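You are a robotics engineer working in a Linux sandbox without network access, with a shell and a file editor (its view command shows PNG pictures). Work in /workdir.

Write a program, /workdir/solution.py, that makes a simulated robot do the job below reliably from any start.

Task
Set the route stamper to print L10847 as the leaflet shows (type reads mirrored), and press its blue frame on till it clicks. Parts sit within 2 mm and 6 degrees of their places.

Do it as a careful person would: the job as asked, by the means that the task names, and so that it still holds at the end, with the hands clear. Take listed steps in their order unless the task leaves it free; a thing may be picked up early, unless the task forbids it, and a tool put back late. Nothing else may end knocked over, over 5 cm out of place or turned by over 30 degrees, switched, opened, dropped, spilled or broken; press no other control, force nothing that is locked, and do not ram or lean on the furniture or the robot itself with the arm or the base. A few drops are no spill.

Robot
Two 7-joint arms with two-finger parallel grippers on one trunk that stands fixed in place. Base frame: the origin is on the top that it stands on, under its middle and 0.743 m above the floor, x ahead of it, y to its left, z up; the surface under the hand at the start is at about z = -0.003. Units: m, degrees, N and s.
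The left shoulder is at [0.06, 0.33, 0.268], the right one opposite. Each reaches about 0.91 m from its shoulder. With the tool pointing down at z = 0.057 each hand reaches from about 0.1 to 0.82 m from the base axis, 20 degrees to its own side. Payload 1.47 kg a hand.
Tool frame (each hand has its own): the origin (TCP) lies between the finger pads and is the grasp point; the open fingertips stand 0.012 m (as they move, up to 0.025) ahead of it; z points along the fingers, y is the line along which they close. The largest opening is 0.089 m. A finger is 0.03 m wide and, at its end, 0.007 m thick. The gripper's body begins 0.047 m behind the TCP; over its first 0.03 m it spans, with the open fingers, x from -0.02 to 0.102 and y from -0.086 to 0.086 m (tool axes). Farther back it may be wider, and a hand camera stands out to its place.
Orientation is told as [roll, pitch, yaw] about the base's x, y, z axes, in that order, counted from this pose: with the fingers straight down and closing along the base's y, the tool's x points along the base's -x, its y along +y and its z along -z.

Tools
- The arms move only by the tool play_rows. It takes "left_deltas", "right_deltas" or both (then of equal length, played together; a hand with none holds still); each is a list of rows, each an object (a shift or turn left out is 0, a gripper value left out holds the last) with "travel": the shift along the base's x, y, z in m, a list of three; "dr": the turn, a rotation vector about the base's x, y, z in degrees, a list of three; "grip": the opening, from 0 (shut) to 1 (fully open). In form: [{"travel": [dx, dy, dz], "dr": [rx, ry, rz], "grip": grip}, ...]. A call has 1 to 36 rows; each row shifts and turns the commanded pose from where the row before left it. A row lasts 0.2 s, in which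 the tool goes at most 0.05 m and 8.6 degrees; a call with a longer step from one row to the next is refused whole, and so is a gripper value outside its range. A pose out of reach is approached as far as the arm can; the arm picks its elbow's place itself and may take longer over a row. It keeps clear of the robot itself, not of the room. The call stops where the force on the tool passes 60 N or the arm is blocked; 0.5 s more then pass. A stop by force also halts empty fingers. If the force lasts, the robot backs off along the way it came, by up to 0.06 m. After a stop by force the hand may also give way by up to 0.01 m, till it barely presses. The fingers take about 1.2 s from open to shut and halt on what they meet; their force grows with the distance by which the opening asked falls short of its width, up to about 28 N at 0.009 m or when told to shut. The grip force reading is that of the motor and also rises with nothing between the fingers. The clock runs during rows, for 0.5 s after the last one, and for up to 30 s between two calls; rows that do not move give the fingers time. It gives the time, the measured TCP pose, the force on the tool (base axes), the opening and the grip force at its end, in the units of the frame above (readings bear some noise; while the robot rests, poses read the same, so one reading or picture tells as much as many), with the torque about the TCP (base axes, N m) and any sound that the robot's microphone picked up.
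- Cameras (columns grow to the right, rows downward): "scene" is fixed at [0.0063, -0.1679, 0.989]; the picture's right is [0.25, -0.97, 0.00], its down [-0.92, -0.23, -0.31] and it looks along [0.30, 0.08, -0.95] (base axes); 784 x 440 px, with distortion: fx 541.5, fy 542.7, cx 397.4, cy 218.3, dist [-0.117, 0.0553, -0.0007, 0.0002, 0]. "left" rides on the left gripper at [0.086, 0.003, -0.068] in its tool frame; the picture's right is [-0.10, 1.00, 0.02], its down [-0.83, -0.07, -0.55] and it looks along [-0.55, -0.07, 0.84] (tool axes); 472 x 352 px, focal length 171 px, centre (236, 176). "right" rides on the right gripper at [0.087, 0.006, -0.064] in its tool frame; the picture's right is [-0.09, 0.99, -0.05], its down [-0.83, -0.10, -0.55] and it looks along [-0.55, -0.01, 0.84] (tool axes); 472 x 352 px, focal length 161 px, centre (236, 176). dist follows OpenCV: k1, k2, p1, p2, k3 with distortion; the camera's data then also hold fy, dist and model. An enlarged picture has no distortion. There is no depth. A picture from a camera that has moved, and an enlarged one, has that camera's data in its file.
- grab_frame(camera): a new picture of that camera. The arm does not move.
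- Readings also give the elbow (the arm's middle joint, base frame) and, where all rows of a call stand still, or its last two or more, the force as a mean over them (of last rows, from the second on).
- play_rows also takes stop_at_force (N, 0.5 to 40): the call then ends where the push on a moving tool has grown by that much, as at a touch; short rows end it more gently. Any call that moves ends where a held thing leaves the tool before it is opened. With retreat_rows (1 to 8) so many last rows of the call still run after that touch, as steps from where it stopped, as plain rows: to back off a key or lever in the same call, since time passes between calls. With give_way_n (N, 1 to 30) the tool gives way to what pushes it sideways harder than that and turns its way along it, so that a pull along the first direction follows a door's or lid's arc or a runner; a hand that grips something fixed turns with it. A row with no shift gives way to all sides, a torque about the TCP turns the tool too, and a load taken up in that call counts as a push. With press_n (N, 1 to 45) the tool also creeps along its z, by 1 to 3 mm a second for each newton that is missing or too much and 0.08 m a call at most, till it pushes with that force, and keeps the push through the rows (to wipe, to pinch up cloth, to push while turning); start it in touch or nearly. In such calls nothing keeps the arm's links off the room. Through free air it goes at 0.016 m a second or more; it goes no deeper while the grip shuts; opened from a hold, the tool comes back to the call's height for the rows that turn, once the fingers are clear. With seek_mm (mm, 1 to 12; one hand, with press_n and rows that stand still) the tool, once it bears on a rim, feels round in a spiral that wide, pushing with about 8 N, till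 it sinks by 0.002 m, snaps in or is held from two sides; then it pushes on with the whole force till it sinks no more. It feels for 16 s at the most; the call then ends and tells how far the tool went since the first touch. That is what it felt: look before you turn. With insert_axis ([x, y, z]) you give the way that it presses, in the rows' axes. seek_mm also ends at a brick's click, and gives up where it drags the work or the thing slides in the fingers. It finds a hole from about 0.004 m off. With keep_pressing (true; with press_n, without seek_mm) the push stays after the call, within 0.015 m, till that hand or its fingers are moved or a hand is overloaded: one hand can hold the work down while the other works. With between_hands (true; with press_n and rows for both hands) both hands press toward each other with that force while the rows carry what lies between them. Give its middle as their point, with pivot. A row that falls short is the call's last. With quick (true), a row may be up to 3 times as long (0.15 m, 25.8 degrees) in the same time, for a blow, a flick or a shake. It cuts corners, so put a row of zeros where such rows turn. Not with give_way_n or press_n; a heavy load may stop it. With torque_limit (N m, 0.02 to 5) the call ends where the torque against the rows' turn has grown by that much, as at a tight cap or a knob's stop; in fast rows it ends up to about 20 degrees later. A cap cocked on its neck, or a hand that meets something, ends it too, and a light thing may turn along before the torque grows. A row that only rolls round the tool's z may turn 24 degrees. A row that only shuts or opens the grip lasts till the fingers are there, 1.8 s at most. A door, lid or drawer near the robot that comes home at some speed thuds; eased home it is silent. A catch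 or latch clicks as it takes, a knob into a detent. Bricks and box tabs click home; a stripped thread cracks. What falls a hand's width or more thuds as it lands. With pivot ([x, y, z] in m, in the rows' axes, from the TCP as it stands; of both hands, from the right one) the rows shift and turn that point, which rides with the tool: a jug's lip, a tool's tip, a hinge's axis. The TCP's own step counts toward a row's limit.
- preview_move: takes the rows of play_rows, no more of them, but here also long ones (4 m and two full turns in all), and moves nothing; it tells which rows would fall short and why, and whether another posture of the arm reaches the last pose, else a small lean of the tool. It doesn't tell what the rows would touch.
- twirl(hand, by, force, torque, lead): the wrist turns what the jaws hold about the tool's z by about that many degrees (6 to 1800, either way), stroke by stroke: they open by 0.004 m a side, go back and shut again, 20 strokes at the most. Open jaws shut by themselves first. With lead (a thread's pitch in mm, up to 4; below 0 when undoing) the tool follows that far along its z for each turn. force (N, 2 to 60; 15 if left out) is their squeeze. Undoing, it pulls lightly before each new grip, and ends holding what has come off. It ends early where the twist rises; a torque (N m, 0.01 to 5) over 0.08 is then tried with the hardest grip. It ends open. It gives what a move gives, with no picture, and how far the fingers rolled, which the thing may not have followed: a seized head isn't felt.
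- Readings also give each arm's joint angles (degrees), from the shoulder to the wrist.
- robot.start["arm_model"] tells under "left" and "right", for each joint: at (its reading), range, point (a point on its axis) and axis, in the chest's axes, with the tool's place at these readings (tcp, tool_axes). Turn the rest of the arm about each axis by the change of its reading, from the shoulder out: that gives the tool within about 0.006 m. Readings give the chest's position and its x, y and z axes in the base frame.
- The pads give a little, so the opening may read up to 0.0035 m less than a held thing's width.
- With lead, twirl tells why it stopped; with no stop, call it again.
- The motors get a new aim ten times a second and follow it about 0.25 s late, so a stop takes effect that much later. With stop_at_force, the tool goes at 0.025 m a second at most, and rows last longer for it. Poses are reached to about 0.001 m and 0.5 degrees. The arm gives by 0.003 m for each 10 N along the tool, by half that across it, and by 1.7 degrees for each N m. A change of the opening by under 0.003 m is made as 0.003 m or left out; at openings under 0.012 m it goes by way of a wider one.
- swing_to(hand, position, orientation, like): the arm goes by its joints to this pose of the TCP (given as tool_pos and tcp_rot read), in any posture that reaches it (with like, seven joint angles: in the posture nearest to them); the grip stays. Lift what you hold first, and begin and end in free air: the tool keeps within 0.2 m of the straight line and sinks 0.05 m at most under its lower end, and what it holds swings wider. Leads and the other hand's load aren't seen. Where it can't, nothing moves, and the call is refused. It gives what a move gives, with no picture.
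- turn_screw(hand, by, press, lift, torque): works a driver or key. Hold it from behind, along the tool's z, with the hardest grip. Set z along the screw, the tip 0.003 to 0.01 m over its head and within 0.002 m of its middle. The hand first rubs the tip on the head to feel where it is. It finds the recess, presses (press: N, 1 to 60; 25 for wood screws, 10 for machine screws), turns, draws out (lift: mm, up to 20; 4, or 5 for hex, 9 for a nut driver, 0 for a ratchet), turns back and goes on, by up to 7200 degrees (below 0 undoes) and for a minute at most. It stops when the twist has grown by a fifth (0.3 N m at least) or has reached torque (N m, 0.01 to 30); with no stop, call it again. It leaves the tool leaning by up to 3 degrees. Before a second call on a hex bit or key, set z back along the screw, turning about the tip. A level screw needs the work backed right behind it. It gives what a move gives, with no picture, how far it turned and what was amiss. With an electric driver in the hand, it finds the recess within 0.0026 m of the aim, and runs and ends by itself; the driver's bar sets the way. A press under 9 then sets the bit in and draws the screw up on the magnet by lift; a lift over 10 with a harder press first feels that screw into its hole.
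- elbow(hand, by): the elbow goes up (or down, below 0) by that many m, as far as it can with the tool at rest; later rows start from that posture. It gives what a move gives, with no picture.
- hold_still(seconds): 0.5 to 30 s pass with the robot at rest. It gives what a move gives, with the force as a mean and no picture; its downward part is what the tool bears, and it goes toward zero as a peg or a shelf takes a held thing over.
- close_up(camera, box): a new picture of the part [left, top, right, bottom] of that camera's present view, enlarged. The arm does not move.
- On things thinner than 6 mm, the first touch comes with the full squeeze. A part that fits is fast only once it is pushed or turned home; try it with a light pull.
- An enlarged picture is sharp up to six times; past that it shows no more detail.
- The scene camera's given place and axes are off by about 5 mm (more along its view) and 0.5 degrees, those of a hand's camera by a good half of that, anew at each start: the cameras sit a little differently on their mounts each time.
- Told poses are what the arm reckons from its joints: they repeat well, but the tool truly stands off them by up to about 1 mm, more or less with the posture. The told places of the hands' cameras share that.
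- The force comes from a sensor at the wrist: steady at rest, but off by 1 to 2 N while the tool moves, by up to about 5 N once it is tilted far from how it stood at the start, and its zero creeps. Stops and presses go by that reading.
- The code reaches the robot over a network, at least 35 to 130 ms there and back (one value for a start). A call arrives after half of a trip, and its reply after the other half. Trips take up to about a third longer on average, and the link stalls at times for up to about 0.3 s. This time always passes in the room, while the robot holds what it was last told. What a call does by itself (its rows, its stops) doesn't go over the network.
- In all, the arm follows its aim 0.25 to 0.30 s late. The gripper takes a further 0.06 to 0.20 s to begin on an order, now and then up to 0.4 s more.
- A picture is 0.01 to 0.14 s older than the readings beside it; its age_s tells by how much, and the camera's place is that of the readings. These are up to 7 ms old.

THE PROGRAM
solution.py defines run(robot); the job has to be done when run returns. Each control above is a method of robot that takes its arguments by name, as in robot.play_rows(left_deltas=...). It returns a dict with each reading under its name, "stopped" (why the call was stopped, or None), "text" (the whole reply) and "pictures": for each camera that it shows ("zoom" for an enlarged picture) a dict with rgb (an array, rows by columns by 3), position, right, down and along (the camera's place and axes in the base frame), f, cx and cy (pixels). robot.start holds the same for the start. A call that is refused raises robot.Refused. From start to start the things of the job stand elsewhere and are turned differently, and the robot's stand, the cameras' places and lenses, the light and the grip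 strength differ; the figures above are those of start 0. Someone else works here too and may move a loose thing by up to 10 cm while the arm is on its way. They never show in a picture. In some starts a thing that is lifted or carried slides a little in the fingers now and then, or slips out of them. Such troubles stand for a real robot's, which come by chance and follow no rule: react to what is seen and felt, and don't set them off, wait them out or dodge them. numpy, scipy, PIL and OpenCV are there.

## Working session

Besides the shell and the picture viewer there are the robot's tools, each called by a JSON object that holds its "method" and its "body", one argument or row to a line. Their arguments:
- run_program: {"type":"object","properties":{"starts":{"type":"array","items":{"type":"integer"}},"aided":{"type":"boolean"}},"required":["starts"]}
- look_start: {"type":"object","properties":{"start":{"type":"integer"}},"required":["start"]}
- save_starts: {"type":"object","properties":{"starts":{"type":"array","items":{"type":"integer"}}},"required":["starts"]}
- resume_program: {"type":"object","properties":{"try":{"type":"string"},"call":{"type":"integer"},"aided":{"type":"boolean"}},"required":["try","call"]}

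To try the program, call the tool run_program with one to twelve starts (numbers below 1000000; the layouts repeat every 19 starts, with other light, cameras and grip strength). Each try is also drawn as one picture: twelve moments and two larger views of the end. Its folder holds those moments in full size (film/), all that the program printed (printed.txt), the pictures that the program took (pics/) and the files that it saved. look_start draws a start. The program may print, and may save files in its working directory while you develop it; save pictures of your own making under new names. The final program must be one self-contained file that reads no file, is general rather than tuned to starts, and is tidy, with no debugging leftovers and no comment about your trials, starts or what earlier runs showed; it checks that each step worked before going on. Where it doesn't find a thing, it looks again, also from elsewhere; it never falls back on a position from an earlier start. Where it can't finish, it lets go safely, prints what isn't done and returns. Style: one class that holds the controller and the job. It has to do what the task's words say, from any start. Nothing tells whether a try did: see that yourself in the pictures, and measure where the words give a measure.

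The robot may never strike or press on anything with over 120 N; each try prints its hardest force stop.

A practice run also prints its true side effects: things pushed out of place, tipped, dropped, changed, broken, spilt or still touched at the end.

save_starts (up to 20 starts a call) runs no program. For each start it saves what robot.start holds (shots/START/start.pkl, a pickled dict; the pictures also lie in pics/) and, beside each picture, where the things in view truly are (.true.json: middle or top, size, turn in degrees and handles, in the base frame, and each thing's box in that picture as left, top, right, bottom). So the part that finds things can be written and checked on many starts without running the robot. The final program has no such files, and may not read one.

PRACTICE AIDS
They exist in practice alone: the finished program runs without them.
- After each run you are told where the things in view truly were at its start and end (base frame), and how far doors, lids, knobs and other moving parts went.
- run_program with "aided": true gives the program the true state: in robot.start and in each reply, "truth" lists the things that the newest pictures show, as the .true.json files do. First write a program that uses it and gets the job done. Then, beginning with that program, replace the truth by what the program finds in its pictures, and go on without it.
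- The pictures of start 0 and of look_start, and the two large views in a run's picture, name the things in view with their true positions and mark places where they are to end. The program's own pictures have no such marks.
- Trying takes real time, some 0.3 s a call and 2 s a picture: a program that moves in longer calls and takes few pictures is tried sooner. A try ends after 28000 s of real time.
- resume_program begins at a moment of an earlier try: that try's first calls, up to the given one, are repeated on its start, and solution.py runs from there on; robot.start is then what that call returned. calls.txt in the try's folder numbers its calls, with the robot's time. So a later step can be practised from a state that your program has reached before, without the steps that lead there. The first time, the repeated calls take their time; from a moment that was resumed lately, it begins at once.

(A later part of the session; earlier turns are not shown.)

View /workdir/runs/035_start115/film.png

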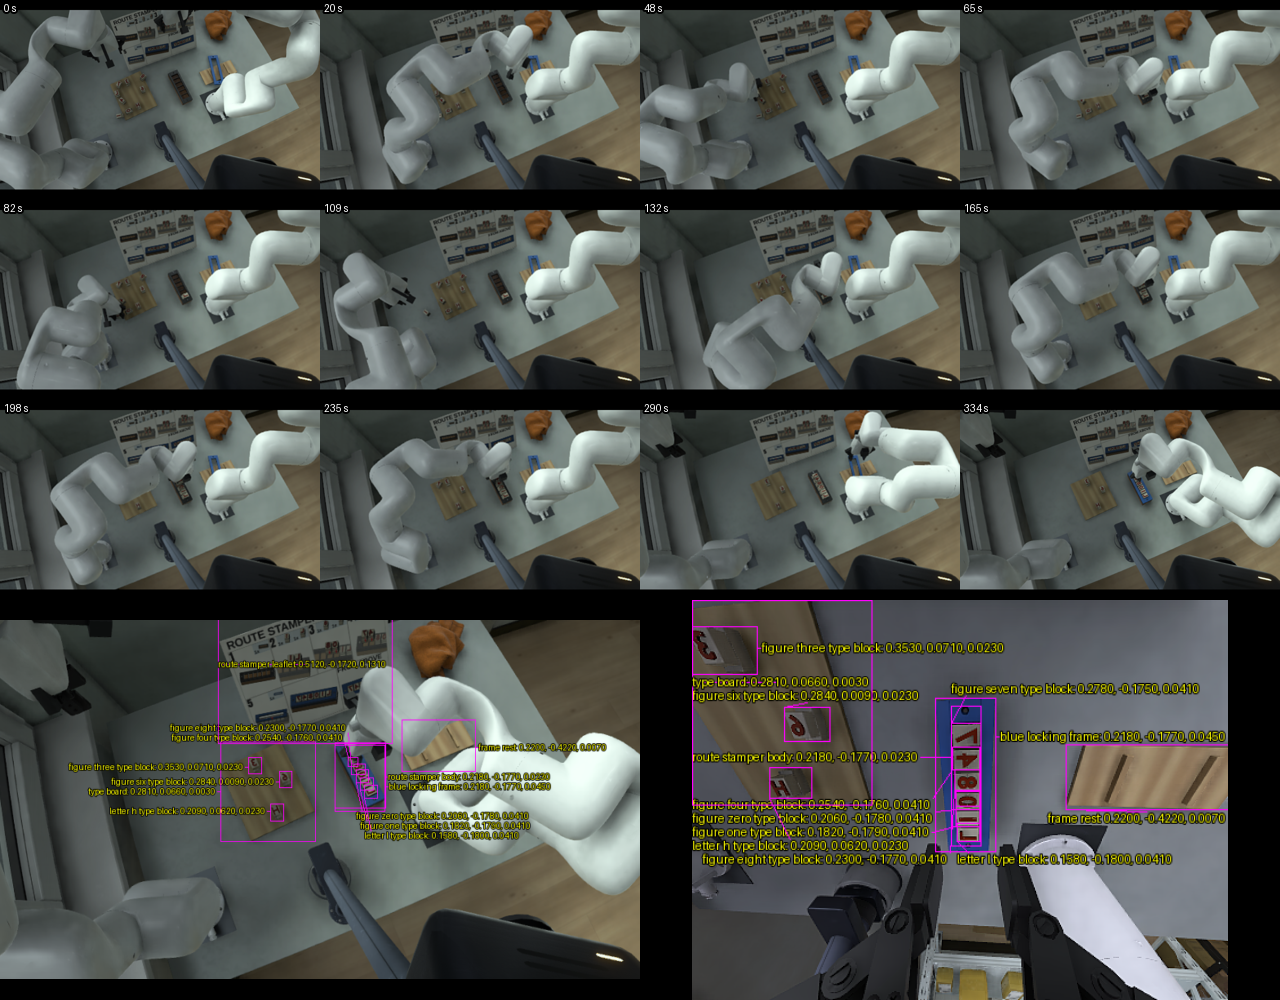

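```bash
cd /workdir && sed -n 1,330p src/d_job.py
```

```text
# ---------------------------------------------------------------- the controller and the job

OPEN = 89.0          # the largest opening
CARRY_HEIGHT = 68.0  # over the table: a load at this height passes over all parts
SWING_HEIGHTS = (125.0, 195.0, 285.0, 355.0)
SQUEEZE = 10.0       # how far the opening asked falls short of a part's width
SIDE_ROOM = 175.0    # how far to the left of all parts the hand may stick out, short of the wall
NEARBY = (25.0, 7.0)  # a way and a turn that need no planning
VIEW_YAWS = (110, -110, 20, 150, -60, 65)
SEARCH_AREAS = ((300, 140), (300, -90), (300, -300), (190, 190), (440, 230), (440, -20))
SEARCH_SIDES = ((110, 10), (-110, 35), (-150, 15), (0, 35), (160, 35))  # yaw and slant
MOST_FORCE = 47.0    # N
STILL = {"travel": [0, 0, 0]}
LEVEL = (5, 5, 3, 0.01, 0.01, 3)  # spread of a part that stands level
LOOSE = (6, 6, 6, 8, 8, 8)        # spread of a part that may lean
FINE = (2, 1.2, 0.7, 0.5, 0.5)    # reaches of an edge fit
COARSE, WIDE = (4, 3) + FINE[:-1], (10, 8, 6, 4, 3) + FINE[:-1]


def other(hand):
    return HANDS[hand == "left"]


def row_for(step):
    return {"travel": (step[:3] / 1000).tolist(), "dr": step[3:].tolist()}


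def title(name):
    return f"block {name}" if name in GLYPHS else f"the {name}"


class StamperJob:
    """A step that fails raises RuntimeError and is tried anew; LookupError ends the job."""

    def __init__(self, robot):
        self.robot = robot
        self.state = dict(robot.start)
        self.arms = {hand: make_arm(self.state["arm_model"][hand], self.state["chest position"])
                     for hand in HANDS}
        self.aims = {hand: self.tool(hand) for hand in HANDS}  # rows count from the commanded pose
        self.parking = {"left": tool_pose((330, 250, 560), 90), "right": tool_pose((390, -480, 535), -125)}
        self.cameras = {}
        for hand in HANDS:
            picture = robot.grab_frame(camera=hand)["pictures"][hand]
            mount = inv(self.tool(hand)) @ self.camera_pose(picture)
            self.cameras[hand] = Record(told=mount, mount=mount, gain=self.gain(picture),
                                        picture=picture, matched=0.0, looks=0)
        self.table, self.measured = -3.0, False
        self.set_scale(1.0)
        self.face_wall(95, 25)
        self.leaflet = None
        self.leaflet_shape = make_shape([box(-215, 215, 0, 100, 0, 300)])
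        self.things = {}        # name -> pose, of all known parts that are not in a hand
        self.last_seen = {}     # name -> place, of parts that went missing
        self.unread = []        # places of red patches that could not be read
        self.bare = np.zeros(MAP_GRID.shape[:2], bool)
        self.load = None        # the plan by which a part is held, with its pose in tool axes
        self.along = np.array([0.0, -1.0, 0.0])  # toward the body's end that takes the first block
        self.trying = ()        # the key of the plan in hand
        self.failed = []        # the keys of plans that met a setback
        self.done = set()
        self.proofed = self.clicked = False

    def set_scale(self, scale):
        self.scale = scale
        self.shapes = part_shapes(scale)
        self.gallery = glyph_gallery(self.shapes)

    # ------------------------------------------------------------ moving

    def call(self, control, **arguments):
        reply = getattr(self.robot, control)(**arguments)
        self.state.update(reply)
        if self.done >= set(CODE) and any(sound in str(reply.get("heard")) for sound in ("snap", "click")):
            self.clicked = True
        return reply

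    def tool(self, hand):
        axes = Rotation.from_euler("xyz", self.state[hand + "_tcp_rot"], degrees=True).as_matrix()
        return pose(axes, 1000 * np.array(self.state[hand + "_tool_pos"])) @ TOOL_DOWN

    def joints(self, hand):
        return np.radians(self.state[hand + "_joint angles"])

    def opening(self, hand):
        return 1000 * self.state[hand + "_gripper_width"]

    def play(self, hand, rows, **options):
        """Plays rows on one hand and notices the loss of its load."""
        reply = self.call("play_rows", **{hand + "_deltas": rows}, **options)
        if reply["stopped"]:
            self.check_grip()
        return reply

    def check_grip(self):
        load = self.load
        if load:
            self.call("hold_still", seconds=0.8)
            if self.opening(load.hand) < load.width - 5:
                self.load, self.last_seen[load.name] = None, self.tool(load.hand)[:3, 3]
                raise RuntimeError("it slipped out of the fingers")

    def move(self, hand, *path, stride=25.0, touch=None, rest=2):
        """Goes straight through the poses. Tells whether it got there unstopped."""
        rows, here, goal = [], self.aims[hand], path[-1]
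        for there in path:
            way = step_between(here, there)
            for left in range(int(max(norm(way[:3]) / stride, norm(way[3:]) / 8)) + 1, 0, -1):
                step = np.round(step_between(here, there) / left, 1)  # as fine as the robot takes rows
                rows.append(row_for(step))
                here = nudged(here, step)
        rows += [STILL] * rest
        options = {"stop_at_force": touch} if touch else {}
        arrived = False
        try:
            arrived = (not any(self.play(hand, rows[i:i + 36], **options)["stopped"]
                               for i in range(0, len(rows), 36)) and self.is_at(hand, goal))
        finally:
            off = step_between(goal, self.tool(hand))
            self.aims[hand] = nudged(goal, off * (ramp(norm(off[:3]), 0.4, 2.5) if arrived else 1))
        return arrived

    def is_at(self, hand, goal, distance=4.0, angle=2.5):
        off = step_between(self.tool(hand), goal)
        return norm(off[:3]) < distance and norm(off[3:]) < angle

    def grip(self, hand, opening):
        self.play(hand, [{"grip": float(np.clip(opening / OPEN, 0, 1))}] + [STILL] * 3)

    @staticmethod
    def backed_off(tool, distance):
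        """The tool raised in the plane of its pads."""
        return shift(*distance * unit(UP - tool[2, 1] * tool[:3, 1])) @ tool

    def clearance(self, tool, opening, ignore=(), robot=True):
        """The hand's least distance from the parts, the table, the robot, the wall and the leaflet."""
        hand = hand_shape(round(opening))
        wire = apply(tool, hand.wire)
        tips = hand.wire[:, 2] > tip_reach(opening) - 30
        gaps = [wire[tips, 2].min() - self.table + 5, wire[~tips, 2].min() - self.table - 10]
        for shape, T in self.screens(*ignore):
            if distance_to(hand, tool, apply(T, [shape.middle])) < shape.radius + 15:
                gaps += [distance_to(shape, T, wire), distance_to(hand, tool, apply(T, shape.wire))]
        wire = self.hull(tool, opening)
        wall = SIDE_ROOM + max(200, tool[1, 3] - 40, *(T[1, 3] for T in self.things.values()))
        gaps += [norm(wire[:, :2], axis=1).min() - 55, wall - wire[:, 1].max()]
        for base in (arm.points[0, :2] for arm in self.arms.values()):
            gaps.append(norm(self.cargo(tool)[:, :2] - base, axis=1).min() - 68)
            gaps += [norm(wire[:, :2] - base, axis=1).min() - 48] if robot else []
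        if self.leaflet is not None:
            sheet = self.leaflet @ turn(x=-LEAFLET_LEAN)
            gaps += [distance_to(self.leaflet_shape, sheet, wire) / 2 - 2,
                     distance_to(hand, tool, apply(sheet, self.leaflet_shape.wire)) / 2 - 2]
        return min(gaps)

    def attains(self, hand, tool, opening, heights=(0,)):
        """Whether the arm keeps clear of the robot at these heights over that pose, the other arm parked."""
        self.park(other(hand))
        for height in heights:
            row = row_for(step_between(self.aims[hand], shift(z=height) @ tool))
            verdict = self.robot.preview_move(**{hand + "_deltas": [{**row, "grip": min(1.0, opening / OPEN)}]})
            if "fall short" in verdict["text"] and "another posture" not in verdict["text"]:
                return False
        return True

    def is_free(self, hand, way, joints, gap):
        """Whether the hand and the links keep that gap to the room all the way, or what gap they have at first."""
        hand_gaps = [self.clearance(tool, self.opening(hand), robot=False) for tool in way]
        return all(min(gaps) > min(gap, gaps[0] - slack)
                   for gaps, slack in ((hand_gaps, 1), (link_gaps(self.arms[hand], joints), 5)))

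    def cargo(self, tool):
        """Points all round the load, if there is one, with room for it to dip about the fingers."""
        points = apply(tool @ self.load.pose, self.shapes[self.load.name].wire) if self.load else tool[None, :3, 3]
        return points - np.outer(0.15 * (norm(points - tool[:3, 3], axis=1) - 30).clip(0), UP)

    def hull(self, tool, opening):
        """Points all round the hand and its load."""
        return np.r_[apply(tool, hand_shape(round(opening)).wire), self.cargo(tool)]

    def raised(self, hand, tool, height=CARRY_HEIGHT):
        """The tool backed off, then raised, till all of the hand and its load is that high over the table."""
        low = self.hull(tool, self.opening(hand))[:, 2].min() - self.table
        return shift(z=max(0.0, height - max(low, CARRY_HEIGHT))) @ self.backed_off(tool, max(0.0, CARRY_HEIGHT - low))

    def lift(self, hand, height=CARRY_HEIGHT):
        goal = self.raised(hand, self.aims[hand], height)
        if not any(self.is_at(hand, goal) or self.move(hand, goal, stride=15, rest=0) for _ in range(3)):
            raise RuntimeError("the hand does not come free")

    def turn_joints(self, hand, goal, joints):
        angles = Rotation.from_matrix((goal @ TOOL_DOWN)[:3, :3]).as_euler("xyz", degrees=True)
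        reply = self.call("swing_to", hand=hand, position=(goal[:3, 3] / 1000).tolist(),
                          orientation=angles.tolist(), like=np.degrees(joints).tolist())
        self.aims[hand] = goal if self.is_at(hand, goal) else self.tool(hand)
        return reply

    def swing_to(self, hand, height, end, joints):
        """Rises to that height and goes by the joints to the end pose, if that way is free."""
        arm, start = self.arms[hand], self.raised(hand, self.aims[hand], height)
        first = inverse(arm, start, [self.joints(hand)])[0][0]
        way = np.linspace(first, joints, 16)
        if not self.is_free(hand, forward(arm, way)[0], way, 8):
            return False
        if not self.is_at(hand, start):
            self.move(hand, start, rest=0)
        try:
            if self.turn_joints(hand, end, joints)["stopped"]:
                self.check_grip()
                arm.stops.append(forward(arm, self.joints(hand)[None])[1])
                self.turn_joints(hand, start, first)
        except self.robot.Refused:
            return False
        self.check_grip()
        return self.is_at(hand, end)

    def swing(self, hand, goal, then=None):
        """Goes to the goal through free air, in a posture that also reaches the pose `then`."""
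        for height in SWING_HEIGHTS:
            end = self.raised(hand, goal, height)
            options = postures(self.arms[hand], goal if then is None else then, end)
            options.sort(key=lambda option: option[0] + 0.1 * norm(option[1] - self.joints(hand)))
            for _, joints in options[:3]:
                if self.swing_to(hand, height, end, joints):
                    return self.is_at(hand, goal) or self.move(hand, goal)
        return False

    def glide(self, hand, goal):
        """Goes straight to the goal, turning the way round that the wrist allows."""
        arm, here = self.arms[hand], self.aims[hand]
        flat = [levelled(T @ TOOL_DOWN) for T in (here, goal)]
        leans = [turn_between(np.eye(4), inv(F) @ T @ TOOL_DOWN) for F, T in zip(flat, (here, goal))]
        sweep = wrapped(heading(goal[:3, 3] - arm.points[0]) - heading(here[:3, 3] - arm.points[0]))
        centring = sweep + arm.sense * np.degrees(self.joints(hand)[6])
        yaw = centring + wrapped(turn_between(*flat)[2] - centring)
        travel = goal[:3, 3] - here[:3, 3]
        count = int(max(norm(travel) / 24, np.hypot(yaw, norm(leans[1] - leans[0])) / 7.5)) + 1
        for pace in (1, 4):  # at the higher pace the tool is upright for most of the way
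            path = [shift(*u * travel) @ flat[0] @ turn(z=u * yaw)
                    @ turn(*max(0, 1 - pace * u) * leans[0] + max(0, 1 - pace * (1 - u)) * leans[1]) @ TOOL_DOWN
                    for u in np.linspace(0, 1, count + 1)]
            joints, room = follow(arm, path[1::2], self.joints(hand))
            if room > -0.05 and self.is_free(hand, path, joints, 1):
                return self.move(hand, *path[1:])
        return False

    def go(self, hand, goal, then=None):
        """Brings the hand to a pose in free air, with the other hand out of the way."""
        self.park(other(hand))
        if self.is_at(hand, goal, *NEARBY) and self.move(hand, goal):
            return True
        self.lift(hand)
        if not postures(self.arms[hand], goal if then is None else then):
            return False
        sagging = elbow_lean(self.arms[hand], self.joints(hand)) > 25  # it would sink on a long straight way
        loaded = self.load and self.load.hand == hand
        if loaded and (not sagging or self.is_at(hand, goal, 160, 30)) and self.glide(hand, goal):
            return True
        return self.swing(hand, goal, then) or self.swing_round(hand, goal, then) or self.glide(hand, goal)

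    def swing_round(self, hand, goal, then=None):
        """Swings by way of a pose in which the wrist is at the middle of its range."""
        shoulder = self.arms[hand].points[0]
        place = np.r_[330, shoulder[1] / 2, 350]
        between = tool_pose(place, heading(shoulder - place))
        return (self.swing(hand, between) or self.glide(hand, between)) and self.swing(hand, goal, then)

    def park(self, hand):
        goal = self.parking[hand]
        if not (self.is_at(hand, goal, *NEARBY) or self.swing(hand, goal) or self.swing_round(hand, goal)):
            raise RuntimeError(f"the {hand} arm can't get out of the way")

    # ------------------------------------------------------------ looking

    @staticmethod
    def camera_pose(picture):
        axes = Rotation.from_matrix(np.c_[picture["right"], picture["down"], picture["along"]])
        return pose(axes.as_matrix(), 1000 * np.array(picture["position"]))

    @staticmethod
    def gain(picture):
        """Factors that make the table, which fills most of a whole picture, a grey of 100."""
        rgb = cv2.blur(np.float32(picture["rgb"]), (5, 5)).reshape(-1, 3) + 1
        rgb = rgb[rgb.sum(1) > np.percentile(rgb.sum(1), 40)]
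        hue = np.log(rgb / rgb.mean(1, keepdims=True))
        off = norm(hue - np.median(hue, 0), axis=1)
        return 100 / np.median(rgb[off <= np.median(off)], 0)

    def geometry(self, hand, picture, tool):
        """A view without its image: the lens, the camera's pose and what rides before the camera."""
        load = self.load
        return Record(size=np.array(picture["rgb"].shape[1::-1]), f=picture["f"],
                      centre=np.array([picture["cx"], picture["cy"]]) - 0.5,
                      tool=tool, pose=tool @ self.cameras[hand].mount,
                      hand=[(hand_shape(round(self.opening(hand) - 1.5), False), tool)],
                      load=[(self.shapes[load.name], tool @ load.pose)] if load and load.hand == hand else [])

    def look(self, hand, box=None):
        """A view of the hand's camera, whole or enlarged."""
        if box is None:
            picture = self.call("grab_frame", camera=hand)["pictures"][hand]
        else:
            picture = self.call("close_up", camera=hand, box=[round(b) for b in box])["pictures"]["zoom"]
        camera, place = self.cameras[hand], self.camera_pose(picture)
        camera.looks += 1  # a running mean takes out the noise of the tool's readings
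        camera.told = nudged(camera.told, step_between(camera.told, inv(self.tool(hand)) @ place) / camera.looks)
        view = self.geometry(hand, picture, place @ inv(camera.told))
        view.image = cv2.GaussianBlur(np.float32(picture["rgb"]) * camera.gain, (0, 0), 0.7)
        view.noise = max(0.6, 0.9 * np.median(norm(np.diff(view.image, axis=1), axis=2)))
        return view

    def look_at(self, hand, points, margin):
        """An enlarged view that holds the points with a margin (mm) round them."""
        finder = self.geometry(hand, self.cameras[hand].picture, self.tool(hand))
        points = np.atleast_2d(points)
        pixels = pixels_of(finder, points).clip(0, finder.size)
        extent = np.ptp(pixels, axis=0) + 2 * margin * pixels_per_mm(finder, points.mean(0))
        half = finder.size * np.clip((extent / finder.size).max(), 1 / 6, 1) / 2
        middle = np.clip((pixels.min(0) + pixels.max(0)) / 2, half, finder.size - half)
        return self.look(hand, np.r_[middle - half, middle + half])

    def look_at_part(self, hand, name, T, margin=6):
        return self.look_at(hand, apply(T, self.shapes[name].wire), margin)

    def screens(self, *ignore):
        return [(self.shapes[name], T) for name, T in self.things.items() if name not in ignore]

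    def fit_part(self, views, name, guess, spread=LOOSE, reaches=FINE):
        return fit_pose(views, self.shapes[name], guess, spread, reaches, self.screens(name))
```

```bash
cd /workdir && sed -n 331,640p src/d_job.py
```

```text
    def fit_resting(self, views, name, guess, spread=LOOSE, reaches=COARSE):
        """Fits a part that is taken to stand level, unless it clearly leans."""
        level = self.fit_part(views, name, levelled(guess), (*spread[:3], *LEVEL[3:]), reaches)
        leaning = best_fit(self.fit_part(views, name, start)
                           for start in (self.fit_part(views, name, guess, spread, reaches).pose, level.pose))
        level = best_fit([level, self.fit_part(views, name, levelled(leaning.pose), LEVEL)])
        if tilt(leaning.pose) < (1 if name == "frame" else 4) and norm((level.pose - leaning.pose)[:3, 3]) < 3:
            level.good |= leaning.good
            return level
        return level if level.score > leaning.score - 0.05 and tilt(leaning.pose) < 12 else best_fit([level, leaning])

    def aimed(self, hand, point, yaw, slant, distance):
        """The tool pose whose camera sees the point from that distance and slant off the vertical.

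        The yaw counts from where the wrist is at the middle of its range.
        """
        arm = self.arms[hand]
        yaw = heading(arm.points[0] - point) + arm.sense * yaw
        tool = tool_pose((0, 0, 0), yaw, np.clip(18 - slant, -35, 10))
        eye = point + apply(turn(z=yaw) @ turn(y=-slant), distance * UP)
        return shift(*eye - (tool @ self.cameras[hand].mount)[:3, 3]) @ tool

    def visit(self, hand, tool):
        """Goes to a viewpoint, if it is free and easy to reach."""
        opening = self.opening(hand)
        arrived = (self.clearance(tool, opening) > 10 and any(cost < 5 for cost, _ in postures(self.arms[hand], tool))
                   and self.attains(hand, tool, opening) and self.go(hand, tool))
        if arrived and self.cameras[hand].matched < 0.85 and opening > OPEN - 5:
            self.calibrate(hand)
        return arrived

    # ------------------------------------------------------------ calibrating

    def calibrate(self, hand):
        """Finds where the camera truly sits, from how it sees the open fingertips."""
        camera, finger, sightings = self.cameras[hand], finger_shape(), []
        for T in finger_poses(self.opening(hand)):
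            view = self.look_at(hand, apply(self.tool(hand) @ T, finger.wire), 8)
            view.hand = []
            sightings.append((view, finger, lambda x, v=view, T=T: v.pose @ inv(nudged(camera.told, x)) @ T, ()))
        x, matched, _ = fit(sightings, (4, 4, 4, 0.1, 0.1, 0.1), (9, 7, 5, 3, 2, 1, 0.5, 0.3, 0.3))
        if matched > max(0.55, camera.matched):
            camera.mount, camera.matched = nudged(camera.told, x), matched

    def study_body(self, hand):
        """Views the body from both ends of a side step, for the parts' scale and the table's height."""
        body, shape = self.things["body"], self.shapes["body"]
        for yaw in VIEW_YAWS:
            tools = [self.aimed(hand, body[:3, 3], yaw, 22, 190) @ shift(y=aside) for aside in (-70, 70)]
            views = []
            for tool in tools if all(self.clearance(tool, OPEN) > 10 for tool in tools) else ():
                if self.visit(hand, tool):
                    self.call("hold_still", seconds=0.5)
                    views.append(self.look_at_part(hand, "body", body, 14))
            if len(views) == 2:
                break
        else:
            return False

        def place(x, grown=1.0):
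            return nudged(body, np.r_[x[:3], 0, 0, x[3]]) @ pose(np.eye(3) * grown)

        x, coloured, matched = fit([(view, shape, lambda x: place(x, 1 + x[4] / 100), ()) for view in views],
                                   (9, 9, 9, 4, 5), (9, 7, 6, 4, 3, 2, 1.5, 1.5))
        if coloured < 0.65 or matched < 0.55:
            return False
        self.set_scale(self.scale * (1 + x[4] / 100))
        self.place_body(place(x))
        self.table, self.measured = place(x)[2, 3] - self.scale * BODY_HEIGHT, True
        return True

    # ------------------------------------------------------------ finding

    def on_table(self, point):
        """Whether a place lies before the robot and not behind the leaflet's foot."""
        if self.leaflet is not None:
            x, y, _ = apply(inv(self.leaflet), point)
            if abs(x) < 260 and y > 12:
                return False
        return -50 < point[0] < 650 and abs(point[1]) < 600

    def rests(self, name, T):
        """Whether a part at that pose could lie on the table or on another part."""
        return -12 < apply(T, self.shapes[name].wire)[:, 2].min() - self.table < 70 and self.on_table(T[:3, 3])

    def forget(self, name):
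        self.last_seen[name] = self.things.pop(name)[:3, 3]

    def spot_leaflet(self, views):
        _, x, y, yaw = match_leaflet(views, self.table, range(250, 650, 10), range(-400, 400, 10),
                                     range(-150, -29, 4), 12)
        near = np.arange(-24, 25, 2)
        score, x, y, yaw = match_leaflet(views, self.table, x + near, y + near, yaw + near[::2] / 4, 5)
        if score > 0.5:
            self.leaflet = shift(x, y, self.table) @ turn(z=yaw)
            for arm in self.arms.values():
                arm.obstacles = [(self.leaflet_shape, self.leaflet @ turn(x=-LEAFLET_LEAN))]
            self.face_wall(yaw + 180, 12)

    def face_wall(self, bearing, doubt):
        """Notes which way the wall beside the left arm lies. The leaflet stands about square to it."""
        self.arms["left"].wallward = [turn(z=bearing + off)[:3, 0] for off in (-doubt, 0, doubt)]

    def spot_body(self, hand, view):
        shape, height = self.shapes["body"], self.scale * BODY_HEIGHT
        filled = [self.scale * rectangle(*POCKET) + self.offset(name)[:2, 3] for name in self.done]
        for guess in match_outline(view, darkness, self.table + 0.8 * height, shape.parts[0].rings + filled):
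            if self.on_table(guess[:3, 3]):
                guess = guess @ shift(z=0.2 * height)
                near = self.look_at_part(hand, "body", guess, 20)
                found = fit_pose([near], shape, guess, (15, 15, 2 if self.measured else 25, 0.01, 0.01, 5), WIDE,
                                 [(self.shapes[name], guess @ self.offset(name)) for name in self.done])
                if found.good:
                    return found.pose if self.measured else self.size_up(near, found.pose)
        return None

    def size_up(self, view, body):
        """One view can't tell size from distance: takes the scale at which the body stands on the table."""
        eye = view.pose[:3, 3]
        grown = (eye[2] - self.table) / (eye[2] - body[2, 3] + self.scale * BODY_HEIGHT)
        self.set_scale(self.scale * grown)
        return pose(body[:3, :3], eye + grown * (body[:3, 3] - eye))

    def spot_frame(self, hand, view):
        shape = self.shapes["frame"]
        for height in (18, 50):
            for guess in match_outline(view, blueness, self.table + height, shape.parts[0].rings[:2]):
                if self.on_table(guess[:3, 3]):
                    guess = guess @ shift(*-shape.middle)
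                    near = self.look_at_part(hand, "frame", guess, 20)
                    found = self.fit_resting([near], "frame", guess, (15, 15, 25, 8, 8, 6), WIDE)
                    if found.good and self.rests("frame", found.pose):
                        return found.pose
        return None

    def read_block(self, view, blob, *hints):
        """The block whose glyph the blob is, as a fit with a name, or None. Hints are (name, pose)."""
        readings = []
        for name, guess in [*guess_blocks(view, blob, self.gallery, self.table), *hints]:
            shape = self.shapes[name]
            found = fit_pose([view], shape, guess, (12, 12, 12, 7, 7, 7), (2, 1.5) + FINE[1:])
            found.name, found.overlap = name, overlap(view, shape, found.pose, blob)
            found.score = found.overlap + 2 * found.matched + 0.1 * (tilt(found.pose) < 5)
            if found.good and found.overlap > 0.68 and self.rests(name, found.pose):
                readings.append(found)
        return best_fit(readings)

    def read_leaning(self, view, blob):
        """Like read_block, trying all the ways that the block might lean."""
        top = shift(z=self.scale * TYPE_TOP)
        hints = [(name, levelled(T @ top) @ turn(*lean) @ inv(top))
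                 for name, T in guess_blocks(view, blob, self.gallery, self.table)[:1]
                 for lean in ellipse(0, 0, 17, 17, 10)]
        return self.read_block(view, blob, *hints)

    def read_lying(self, view, blob):
        """Like read_block, for a block on its side: by its outline and by which blocks are missing."""
        missing = [name for name in GLYPHS if name not in self.things]
        fits = []
        for name, yaw, (roll, height) in product(missing[:1], range(0, 360, 20), ((0, THICKNESS), (90, FOOT))):
            place = point_at_height(view, blob.centre, self.table + 3 + self.scale * height / 2)
            guess = shift(*place) @ turn(z=yaw) @ turn(y=90) @ turn(z=roll) @ shift(z=1 - self.scale * TYPE_TOP)
            fits.append(fit_pose([view], self.shapes[name], guess, LOOSE, (6,) + COARSE))
        outline = best_fit(fits)
        hints = [(name, outline.pose @ way) for name in missing for way in (np.eye(4), HALF_TURN)]
        found = self.read_block(view, blob, *hints)
        return found if found and (set(missing) <= set(CODE) or shows_face(view, found.pose) > 0.3) else None

    def glyph_point(self, T):
        return apply(T, self.scale * TYPE_TOP * UP)

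    def new_patches(self, view, *sure):
        """Forgets the blocks that the view shows to be gone. Gives the red patches of unknown ones."""
        blobs = red_blobs(view)
        known = []
        for name in [name for name in self.things if name in GLYPHS]:
            T = self.things[name]
            point = self.glyph_point(T)
            density, pixel = pixels_per_mm(view, point), pixels_of(view, point)
            own = [blob for blob in blobs if norm(blob.centre - pixel) < 9 * density]
            known += map(id, own)
            plain = (shows_face(view, T) > 0.5 and density > 0.7
                     and in_sight(view, point[None], self.screens(name), 12 * density).all())
            if plain and not own and name not in (*sure, *self.done):
                self.forget(name)
        patches = []
        for blob in blobs:
            blob.point = point_at_height(view, blob.centre, self.table + 30)
            area = blob.area / pixels_per_mm(view, blob.point) ** 2
            steep = rays_of(view, blob.centre)[0, 2] < -0.4
            if id(blob) not in known and steep and 12 < area < 500 and self.on_table(blob.point):
                patches.append(blob)
        return patches

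    def spot_blocks(self, hand, views, *sure):
        """Brings the blocks up to date with the views, reading new ones in enlarged pictures."""
        places = [blob.point for view in views for blob in self.new_patches(view, *sure)]
        while places:
            place = places.pop(0)
            near = self.look_at(hand, place, 30)
            for blob in self.new_patches(near, *sure):
                if not (blob.whole and (norm(blob.point - place) < 15 or in_picture(
                        near, blob.centre, 25 * pixels_per_mm(near, blob.point)))):
                    continue
                places = [rest for rest in places if norm(rest - blob.point) > 10]
                found = self.read_block(near, blob) or self.read_leaning(near, blob) or self.read_lying(near, blob)
                if found and (found.name not in self.things or found.score > 2.25):
                    self.things[found.name] = found.pose
                else:
                    self.unread.append(blob.point)

    def scan(self, hand, name):
        """Looks for a part from where the hand is, and notes where the table is bare."""
        view = self.look(hand)
        rgb, seen = top_view(view, self.table)
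        self.bare[seen] = ((np.abs(shade(rgb, BLUE)) < 0.17) & (rgb.mean(-1) > 45))[seen]
        if self.leaflet is None:
            self.spot_leaflet([view])
        if name in GLYPHS:
            quarters = [np.r_[x, y, x + 0.54, y + 0.54] for x, y in product((0, 0.46), repeat=2)]
            self.spot_blocks(hand, [self.look(hand, box * np.tile(view.size, 2)) for box in quarters])
        elif name == "frame" and (T := self.spot_frame(hand, view)) is not None:
            self.things["frame"] = T
        elif name == "body" and (T := self.spot_body(hand, view)) is not None:
            self.place_body(T)

    def lookouts(self, hands, name):
        """(hand, tool pose) to search from: outward from the likeliest place, and round each unread patch."""
        likeliest = np.array(self.last_seen.get(name, (300, {"body": -90, "frame": -300}.get(name, 140)))[:2])
        areas = [likeliest, *(area for area in SEARCH_AREAS if norm(area - likeliest) > 50)]
        stations = sorted(product(SEARCH_SIDES, areas),
                          key=lambda station: SEARCH_SIDES.index(station[0]) + norm(station[1] - likeliest) / 70)
        circled = []
        for hand, (side, area) in product(hands, stations):
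            yield hand, self.aimed(hand, np.r_[area, self.table + 20], *side, 330)
            while name in GLYPHS and self.unread:
                patch = self.unread.pop(0)
                for nearer, yaw in product(hands, (110, -110, 0, 55, -55, 160)):
                    known = [self.glyph_point(T) for thing, T in self.things.items() if thing in GLYPHS]
                    if all(norm((patch - place)[:2]) > 25 for place in known + circled):
                        yield nearer, self.aimed(nearer, patch, yaw, 45, 190)
                circled.append(patch)

    def find(self, hand, name):
        """Searches till the part's pose is known: with this hand, then with the other, but not with a loaded one."""
        hands = [other(self.load.hand)] if self.load else [hand, other(hand)]
        for searcher, tool in self.lookouts(hands, name):
            if name in self.things:
                return
            if self.visit(searcher, tool):
                self.scan(searcher, name)
        if name not in self.things:
            raise LookupError(f"{title(name)} is not to be found")

    def offset(self, name):
        """A part's seat in the body's axes. Seen from above, the type reads from right to left."""
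        if name == "frame":
            return np.eye(4)
        return shift(*self.scale * np.array([PITCH * (2.5 - CODE.index(name)), 0, -FOOT_TOP]))

    def seat(self, name):
        return self.things["body"] @ self.offset(name)

    def place_body(self, T):
        """Notes the body's pose, the same way round as before. The parts that are set ride with it."""
        self.things["body"] = T if T[:3, 0] @ self.along >= 0 else T @ HALF_TURN
        self.along = self.things["body"][:3, 0]
        self.things.update({name: self.seat(name) for name in self.done})

    def track_body(self, views):
        """Refines the body's pose, or forgets the body if it isn't there."""
        last = 1 + ramp(norm(views[0].pose - views[-1].pose), 0, 100)  # views from two places agree less well
        found = self.fit_part(views, "body", self.things["body"], LEVEL, (6, 4, 3, 2, last, last, last))
        if found.coloured < 0.5 or found.matched < 0.45:
            self.forget("body")
            return False
        self.place_body(found.pose)
        return True

    def read_again(self, hand, name):
        """Makes sure from near of what a block shows and of how it lies."""
        T = self.things[name]
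        view = self.look_at_part(hand, name, T, 12)
        for blob in red_blobs(view):
            if blob.whole and overlap(view, self.shapes[name], T, blob) > 0.1:
                found = self.read_block(view, blob, (name, T))
                if found and shows_face(view, found.pose) > 0.5:
                    self.forget(name)
                    self.things[found.name] = found.pose
                break
        if name not in self.things:
            raise RuntimeError("another block stands in its place")

    def track(self, hand, name, either_way=False):
        """Refines a part's pose in a near picture, or forgets the part if it isn't there."""
        views = [self.look_at_part(hand, name, self.things[name], 9)]
        found = self.fit_resting(views, name, self.things[name])
        if either_way:
            turned = self.fit_resting(views, name, found.pose @ HALF_TURN, reaches=FINE)
            found = turned if turned.coloured > found.coloured else found
        if not found.good:
            self.forget(name)
            raise RuntimeError("it is not where it was seen")
        self.things[name] = found.pose
```

```bash
cd /workdir && cat src/e_job.py
```

```text
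    # ------------------------------------------------------------ planning

    @staticmethod
    def grasp(axes, tip, width, cost, seated=None, stance=np.eye(4)):
        """A way to hold a part, in its axes, and the pose in its seat or on the table that it leads to."""
        hold = pose(axes[:3, :3], tip) @ shift(z=-tip_reach(width))
        return Record(hold=hold, width=width, cost=cost, seated=seated, stance=stance)

    def seating_grasps(self, name):
        """Holds that can take the part into its seat; on a block they stay off its set neighbour."""
        if name == "frame":
            width, height = self.scale * WIDTH, 2.0
            spots = [(x, lean, abs(x) / 25 + lean / 9) for x, lean in product((0, 22, -22, 45, -45), (0, 14, 26))]
        else:
            width, height = self.scale * HEAD, self.scale * FOOT_TOP + 3
            flush = self.scale * (PITCH - THICKNESS / 2) - 15
            spots = [(flush - gap, 0, abs(gap - 3) / 4) for gap in (3, 2, 5.5, 8)]
            if not self.done:
                spots += [(0, 0, 0), (6, 0, 0.5)]
        ways = [np.eye(4), HALF_TURN] if name in SYMMETRIC else [np.eye(4)]
        for (x, lean, cost), flip, way in product(spots, (0, 180), ways):
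            tip = apply(way, (x, 0, height + 11 * np.sin(np.radians(lean))))
            yield self.grasp(way @ turn(z=flip) @ TOOL_DOWN @ turn(y=lean), tip, width, cost + flip / 360, seated=way)

    def turning_grasps(self, name):
        """Holds by which a block can be set down on a free place, nearer to upright if it lies.

        The tool leans by `first` to one side as it takes the block, by `second` to the other as it sets it down.
        """
        T, wire = self.things[name], self.shapes[name].wire
        upright = tilt(T) < 35
        skews = {0: 0, 90: 1, 45: 3, -45: 3} if upright else {0: 0, 90: 1}  # by faces or by corners, and the cost
        for skew, flip in product(skews, (0, 180)):
            across = turn(z=skew)[:3, 1]
            width, closing = np.abs(across) @ (THICKNESS, HEAD if upright else FOOT, 0), T[:3, :3] @ across
            closing *= np.copysign(1, np.cross(T[:3, 2], UP) @ closing)
            if abs(closing[2]) > 0.72:
                continue
            down = unit(closing[2] * closing - UP)
            plumb = pose(T[:3, :3].T @ np.c_[np.cross(closing, down), closing, down])
            lacking = 180 - tilt(plumb)
            ledge = self.scale * FOOT_TOP + 1 if upright and skew != 90 else 2
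            if upright:
                ways = ([(0, 0), (42, 16), (55, 18)] if skew % 90 else
                        [(0, 0), (0, 9), (0, -9), (25, 9), (42, 11), (42, 4), (55, 13), (55, 6)])
                ways = [(lacking - second, second, aside) for second, aside in np.array(ways) * (-1 if flip else 1)]
            else:
                ways = [(55, 28), (45, 28), (0, 0)] + ([] if flip else [(28, 55), (20, 55), (12, 55)])
                ways = [(min(first, lacking), np.clip(lacking - first, 0, second), 0) for first, second in ways]
            for first, second, aside in ways:
                axes = plumb @ turn(y=-first)
                end = TOOL_DOWN @ turn(y=second) @ inv(axes)
                tip = self.scale * FOOT_TOP * UP + aside * axes[:3, 0] + (3 * UP if upright else 9 * axes[:3, 2])
                for stance, lean in ((T, first), (end, second)) * 3:
                    floor = apply(stance, wire)[:, 2].min() + ledge + 15 * abs(np.sin(np.radians(lean)))
                    tip = tip + max(0.0, floor - apply(stance, tip)[2]) * stance[2, :3]
                cost = (8 + (min(lacking, 90) - first - second) / 12 + skews[skew]
                        + upright * (abs(second) / 30 + abs(aside - second / 4) / 20))
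                yield self.grasp(axes @ turn(z=flip), tip, self.scale * width, cost, stance=end)

    def effort(self, hand, tool, opening, ignore):
        """The cost of a tool pose, from its clearance and the arm's posture; infinite if it can't be."""
        gap = min(self.clearance(self.backed_off(tool, back), opening, ignore) for back in (0, 12))
        above = shift(z=60) @ self.backed_off(tool, 55)
        free = gap > -2 and self.clearance(above, opening) > 10
        options = postures(self.arms[hand], tool, above) if free else []
        return options[0][0] + 4 * max(0.0, 2.5 - gap) if options else np.inf

    def cheapest(self, name, barred):
        """The cheapest way to take the part as it lies, but for the barred ones."""
        T, best = self.things[name], Record(cost=np.inf)
        grasps = list(self.seating_grasps(name)) if tilt(T) < 35 else []
        grasps += self.turning_grasps(name) if name in GLYPHS else []
        options = [(grasp.cost + 3 * (hand != self.hand_for(name)) + 2 * (play < 10)
                    + 1.5 * (not self.is_at(hand, T @ grasp.hold, 110, 10)), hand, play, grasp)
                   for grasp, hand, play in product(grasps, HANDS, (11, 6))]
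        for cost, hand, play, grasp in sorted(options, key=lambda option: option[0]):
            key = (name, hand, *np.round(3 * grasp.hold[:3, 0]), *np.round(grasp.hold[:3, 3] / 5))
            cost += sum(failed[:n] == key[:n] for failed in self.failed for n in (2, 5, 8))
            if (key, play) in barred:
                continue
            if cost < best.cost:
                cost += self.effort(hand, T @ grasp.hold, grasp.width + play, [name])
            if cost < best.cost and grasp.seated is not None:
                cost += self.effort(hand, self.seat(name) @ grasp.seated @ grasp.hold, grasp.width + 8,
                                    ["body", name, *self.done])
            if cost < best.cost:
                best = Record(**{**vars(grasp), "cost": cost}, hand=hand, name=name, play=play, key=key,
                              put_back=False)
        if best.cost == np.inf:
            self.forget(name)
            raise RuntimeError("there is no way to take it")
        return best

    def plan(self, name, barred):
        """The cheapest way to take the part in which the robot keeps clear of itself. Bars the others."""
        while True:
            plan = self.cheapest(name, barred)
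            places = [(self.things[name], (0, 60, 115))]
            if plan.seated is not None:
                places.append((self.seat(name) @ plan.seated, (0, 50)))
            opening = plan.width + plan.play + 4
            if all(self.attains(plan.hand, T @ plan.hold, opening, heights) for T, heights in places):
                return plan
            barred.append((plan.key, plan.play))

    @staticmethod
    def hand_for(name):
        return "left" if name in GLYPHS else "right"

    def free_place(self):
        """The tool pose that sets the load down as planned, at any yaw, on bare table; else where it lay."""
        load, shape = self.load, self.shapes[self.load.name]
        arm, here = self.arms[load.hand], self.tool(load.hand)
        room = cv2.distanceTransform(np.uint8(self.bare), cv2.DIST_L2, 5)[::10, ::10].ravel() * MAP_CELL
        spots = MAP_GRID[::10, ::10].reshape(-1, 2)
        for thing, T in self.screens():
            room = np.minimum(room, norm(spots[:, None] - apply(T, thing.wire[::5])[:, :2], axis=2).min(1) - 10)
        room[(spots[:, 0] < 130) | (np.abs(spots[:, 1]) > 430)] = 0
        costs = (norm(spots - here[:2, 3], axis=1) / 200 + norm(spots - (290, 0), axis=1) / 150
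                 + (shape.radius + 25 - room).clip(0) / 5)
        stance = pose(load.stance[:3, :3]) @ shift(*-shape.middle)
        height = self.table + 0.5 - apply(stance, shape.wire)[:, 2].min()
        options = []
        for i in np.argsort(costs)[:60]:
            if room[i] < shape.radius or not self.on_table(np.r_[spots[i], self.table]) or len(options) > 40:
                continue
            for yaw in range(0, 360, 30):
                tool = shift(*spots[i], height) @ turn(z=yaw) @ stance @ inv(load.pose)
                if self.clearance(shift(z=8) @ tool, load.width + 10) > 8:
                    options += [(costs[i] + cost + 0.4 * norm(joints - self.joints(load.hand)), tool)
                                for cost, joints in postures(arm, tool, shift(z=70) @ tool)[:1]]
        options.sort(key=lambda option: option[0])
        return next((tool for _, tool in options if self.attains(load.hand, tool, load.width + 10, (0, 60, 125))),
                    load.origin @ inv(load.pose @ load.hold))

    # ------------------------------------------------------------ handling

    def reach(self, hand, goal, then=None):
        if not self.go(hand, goal, then):
            raise RuntimeError("the arm does not get there")

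    def approach(self, name):
        """Brings a hand over the part and plans anew from the near view. Gives the plan."""
        barred = []
        for looks in range(4):
            plan = self.plan(name, barred)
            self.trying = plan.key
            grasp = self.things[name] @ plan.hold
            over = self.raised(plan.hand, self.backed_off(grasp, 35))
            if looks and self.is_at(plan.hand, over, *NEARBY):
                break
            if self.opening(plan.hand) > plan.width + 14:
                self.grip(plan.hand, plan.width + plan.play)
            self.reach(plan.hand, over, grasp)
            if name in GLYPHS:
                self.read_again(plan.hand, name)
            self.track(plan.hand, name, either_way=name == "8")
            self.spot_blocks(plan.hand, [self.look_at(plan.hand, grasp[:3, 3], 80)], name)
        return plan

    def pick(self, plan):
        hand, name = plan.hand, plan.name
        grasp = self.things[name] @ plan.hold
        self.grip(hand, plan.width + plan.play)
        self.reach(hand, self.raised(hand, self.backed_off(grasp, 35)), grasp)
        if not self.move(hand, grasp, stride=4, touch=5):
            self.forget(name)
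            raise RuntimeError("the fingers met something")
        self.track(hand, name)
        if not self.is_at(hand, self.things[name] @ plan.hold, 2.0, 6):
            self.move(hand, self.things[name] @ plan.hold, touch=5)
        self.grip(hand, plan.width - SQUEEZE)
        if abs(self.opening(hand) - plan.width + 1) > 3.5:
            self.grip(hand, plan.width + plan.play)
            self.forget(name)
            raise RuntimeError("the fingers did not close on it as they should")
        held = inv(self.tool(hand)) @ self.things.pop(name)
        plan.pose, plan.origin, self.load = squeezed(held, self.shapes[name].middle), self.tool(hand), plan
        self.lift(hand)

    def check_load(self):
        """Measures how the load sits in the fingers. It counts as turned or as far slid only if it clearly is."""
        load = self.load
        view = self.look_at_part(load.hand, load.name, self.tool(load.hand) @ load.pose, 8)
        view.load, guess = [], view.tool @ load.pose
        found = self.fit_part([view], load.name, guess, (3, 1, 3, 1, 6, 1), COARSE[1:])
        if load.name in GLYPHS and norm(turn_between(guess, found.pose)) < 3:
            found = self.fit_part([view], load.name, guess, (3, 3, 3, 0.01, 0.01, 0.01), COARSE[1:])
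        slides = [view.tool @ shift(x, 0, z + 15) @ turn(y=pitch) @ shift(z=-15) @ load.pose
                  for x, z, pitch in product((-5, 0, 5), (0, 4), (-8, 0, 8))]
        slid = best_fit(fit_pose([view], self.shapes[load.name], slide, (5, 1, 5, 1, 8, 1), (6,) + COARSE)
                        for slide in slides)
        if slid.score > found.score + 0.08:
            found = slid
        seen = found.coloured > 0.4 and found.matched > 0.5
        if seen:
            load.pose = inv(view.tool) @ found.pose
        if not seen or norm(turn_between(load.pose, inv(load.hold))) > 12:
            self.check_grip()
            raise RuntimeError("it has shifted in the fingers")

    def release(self):
        load, self.load = self.load, None
        self.things[load.name] = self.tool(load.hand) @ load.pose
        self.grip(load.hand, load.width + 8)

    def set_down(self, tool):
        """Lowers the load toward that tool pose, and lets go where it touches."""
        hand = self.load.hand
        self.reach(hand, self.raised(hand, tool), tool)
        if self.move(hand, shift(z=10) @ tool, stride=5, touch=6, rest=0):
            self.move(hand, tool, stride=2, touch=4)
        self.release()
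        self.lift(hand)

    def over_seat(self, height, x=0.0, y=0.0):
        return self.seat(self.load.name) @ shift(x, y, height) @ self.load.seated @ inv(self.load.pose)

    def view_seat(self, height):
        """Takes the load to that height over its seat and measures the body and the load from there."""
        hand, name, views = self.load.hand, self.load.name, []
        for aside in (-72, 72) if name == "frame" else (0,):
            goal = self.over_seat(height, y=aside * self.scale)
            if aside and self.clearance(goal, self.load.width) < 5:
                continue
            self.reach(hand, goal, self.over_seat(0))
            views.append(self.look_at_part(hand, "body", self.things["body"]))
            self.check_load()
        if name in GLYPHS:
            views.append(self.look_at(hand, apply(self.seat(name), FOOT_TOP * UP), 32))
        return bool(views) and self.track_body(views)

    def insert(self):
        """Lowers the load into its seat, a little aside each time that it meets the rim."""
        hand, name = self.load.hand, self.load.name
        rim = self.scale * (TYPE_TOP - FOOT_TOP if name == "frame" else FOOT_TOP)
        caught = self.scale * 0.6 * (PIN_HEIGHT if name == "frame" else FOOT_TOP)
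        high = (self.raised(hand, self.over_seat(0)) - self.over_seat(0))[2, 3]
        for _ in range(3):
            if self.view_seat(high) and (name == "frame" or self.view_seat(rim + 10)):
                break
            self.find(hand, "body")
        else:
            raise RuntimeError("the body can't be measured")
        for x, y in ((0, 0), (0, 0), (0.7, 0), (-0.7, 0), (0, 0.7), (0, -0.7), (1.4, 0), (-1.4, 0)):
            self.move(hand, self.over_seat(rim + 4, x, y), rest=1)
            self.move(hand, self.over_seat(0.5, x, y), stride=2.2, touch=4)
            if (inv(self.seat(name)) @ self.tool(hand) @ self.load.pose)[2, 3] < caught or self.clicked:
                self.release()
                self.things[name] = self.seat(name)
                self.lift(hand)
                return
            self.move(hand, shift(z=10) @ self.aims[hand])
            if not self.view_seat(rim + 10):
                break
        raise RuntimeError("it does not go into its seat")

    def is_seated(self, name):
        off = inv(self.seat(name)) @ self.things[name]
        right_way = off[0, 0] > 0.98 or name in SYMMETRIC and off[0, 0] < -0.98
        level = tilt(off) < (4 if name == "frame" else 9)
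        return right_way and level and norm(off[:2, 3]) < 6 and abs(off[2, 3]) < 4

    def press(self, hand, tool):
        """Presses down from that pose, ever harder, till a click is heard or the force is at its limit."""
        self.move(hand, shift(z=-6) @ tool, stride=2, touch=4)
        for _ in range(14):
            if self.state[hand + "_ft_force"][2] > (8 if self.clicked else MOST_FORCE):
                break
            drift = np.round(step_between(tool, self.tool(hand))[:2], 1)  # the arm gives sideways too
            step = -np.r_[drift, 2.5, 0, 0, 0]
            self.aims[hand] = nudged(self.aims[hand], step)
            if self.play(hand, [row_for(step), STILL])["stopped"]:
                self.aims[hand] = self.tool(hand)
        self.move(hand, tool, stride=6, rest=0)
        self.lift(hand)

    def press_frame(self, hand):
        """Presses on both rails of the frame, the fingers astride the type: in its middle, else at its ends."""
        opening = self.scale * (WINDOW[1] + 6)
        for x in (0, -50, 50):
            frame = levelled(self.things["frame"])
            way = np.eye(4) if self.tool(hand)[:3, 1] @ frame[:3, 1] > 0 else HALF_TURN
            tool = frame @ way @ shift(x, 0, self.scale * FRAME_HEIGHT + tip_reach(opening)) @ TOOL_DOWN
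            self.grip(hand, opening)
            if self.move(hand, shift(z=14) @ tool):
                self.press(hand, tool)
            if self.clicked:
                return
            self.track(hand, "frame")
        raise RuntimeError("it did not click")

    def recover(self):
        """Frees the hands after a setback."""
        for hand in HANDS:
            self.lift(hand)
        if self.load:
            self.load.put_back, again = True, self.load.put_back
            self.set_down(self.load.origin if again else self.free_place())

    # ------------------------------------------------------------ the job

    def survey(self):
        """Finds the leaflet and measures the body."""
        for hand in HANDS:
            self.calibrate(hand)
        views = [self.look(hand) for hand in HANDS]
        self.spot_leaflet(views)
        for hand in HANDS * 2:
            self.find(hand, "body")
            if self.study_body(hand):
                self.spot_leaflet(views)
                return
            self.forget("body")
        raise LookupError("the body can't be measured")

    def proofread(self, hand):
        """Checks from above that every block still sits in its pocket. One that doesn't is set anew."""
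        place = self.things["body"][:3, 3]
        if not any(self.visit(hand, self.aimed(hand, place, yaw, 10, 180)) for yaw in VIEW_YAWS):
            raise RuntimeError("the arm does not get over the body")
        if not self.track_body([self.look_at_part(hand, "body", self.things["body"])]):
            raise RuntimeError("the body is not where it was seen")
        self.proofed = True
        for name in CODE:
            seat = self.seat(name)
            found = self.fit_resting([self.look_at_part(hand, name, seat, 9)], name, seat, reaches=FINE)
            self.things[name] = found.pose
            if not (found.good and self.is_seated(name)):
                self.done.remove(name)
                self.forget(name)
        if self.done != set(CODE):
            raise RuntimeError("a block needs a nearer look")

    def try_part(self, name):
        """One go at a part. Tells whether it is set now, and not just made easier to take."""
        self.recover()
        self.find(self.hand_for(name), "body")
        if name == "frame" and not self.proofed:
            self.proofread(self.hand_for(name))
        self.find(self.hand_for(name), name)
        plan = self.approach(name)
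        if not self.is_seated(name):
            self.pick(plan)
            if plan.seated is None:
                self.set_down(self.free_place())
                self.forget(name)
                return False
            self.insert()
            self.track(plan.hand, name)
            if not self.is_seated(name):
                raise RuntimeError("it does not sit in its seat")
        if name == "frame":
            self.press_frame(plan.hand)
        return True

    def set_parts(self):
        tries = Counter()
        while not self.clicked:
            name = next(name for name in STEPS if name not in self.done)
            tries[name] += 1
            if tries[name] > 15:
                raise LookupError(f"{title(name)} could not be set")
            try:
                if self.try_part(name):
                    self.done.add(name)
            except (RuntimeError, self.robot.Refused) as setback:
                print(f"Setback with {title(name)}: {setback}.")
                self.failed.append(self.trying)

    def withdraw(self):
        """Lets go of any load and takes both hands clear."""
        for _ in range(3):
            try:
                self.recover()
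                for hand in HANDS:
                    self.lift(hand, 160)
                return
            except (RuntimeError, self.robot.Refused) as setback:
                print(f"Setback in withdrawing: {setback}.")

    def run(self):
        try:
            self.survey()
            self.set_parts()
            print(f"The stamper is set to print {CODE} and its frame has clicked on.")
        except (LookupError, RuntimeError, self.robot.Refused) as trouble:
            missing = [title(name) for name in STEPS if name not in self.done]
            print(f"Stopped: {trouble}. Not set: {', '.join(missing)}.")
        self.withdraw()


def run(robot):
    StamperJob(robot).run()
```

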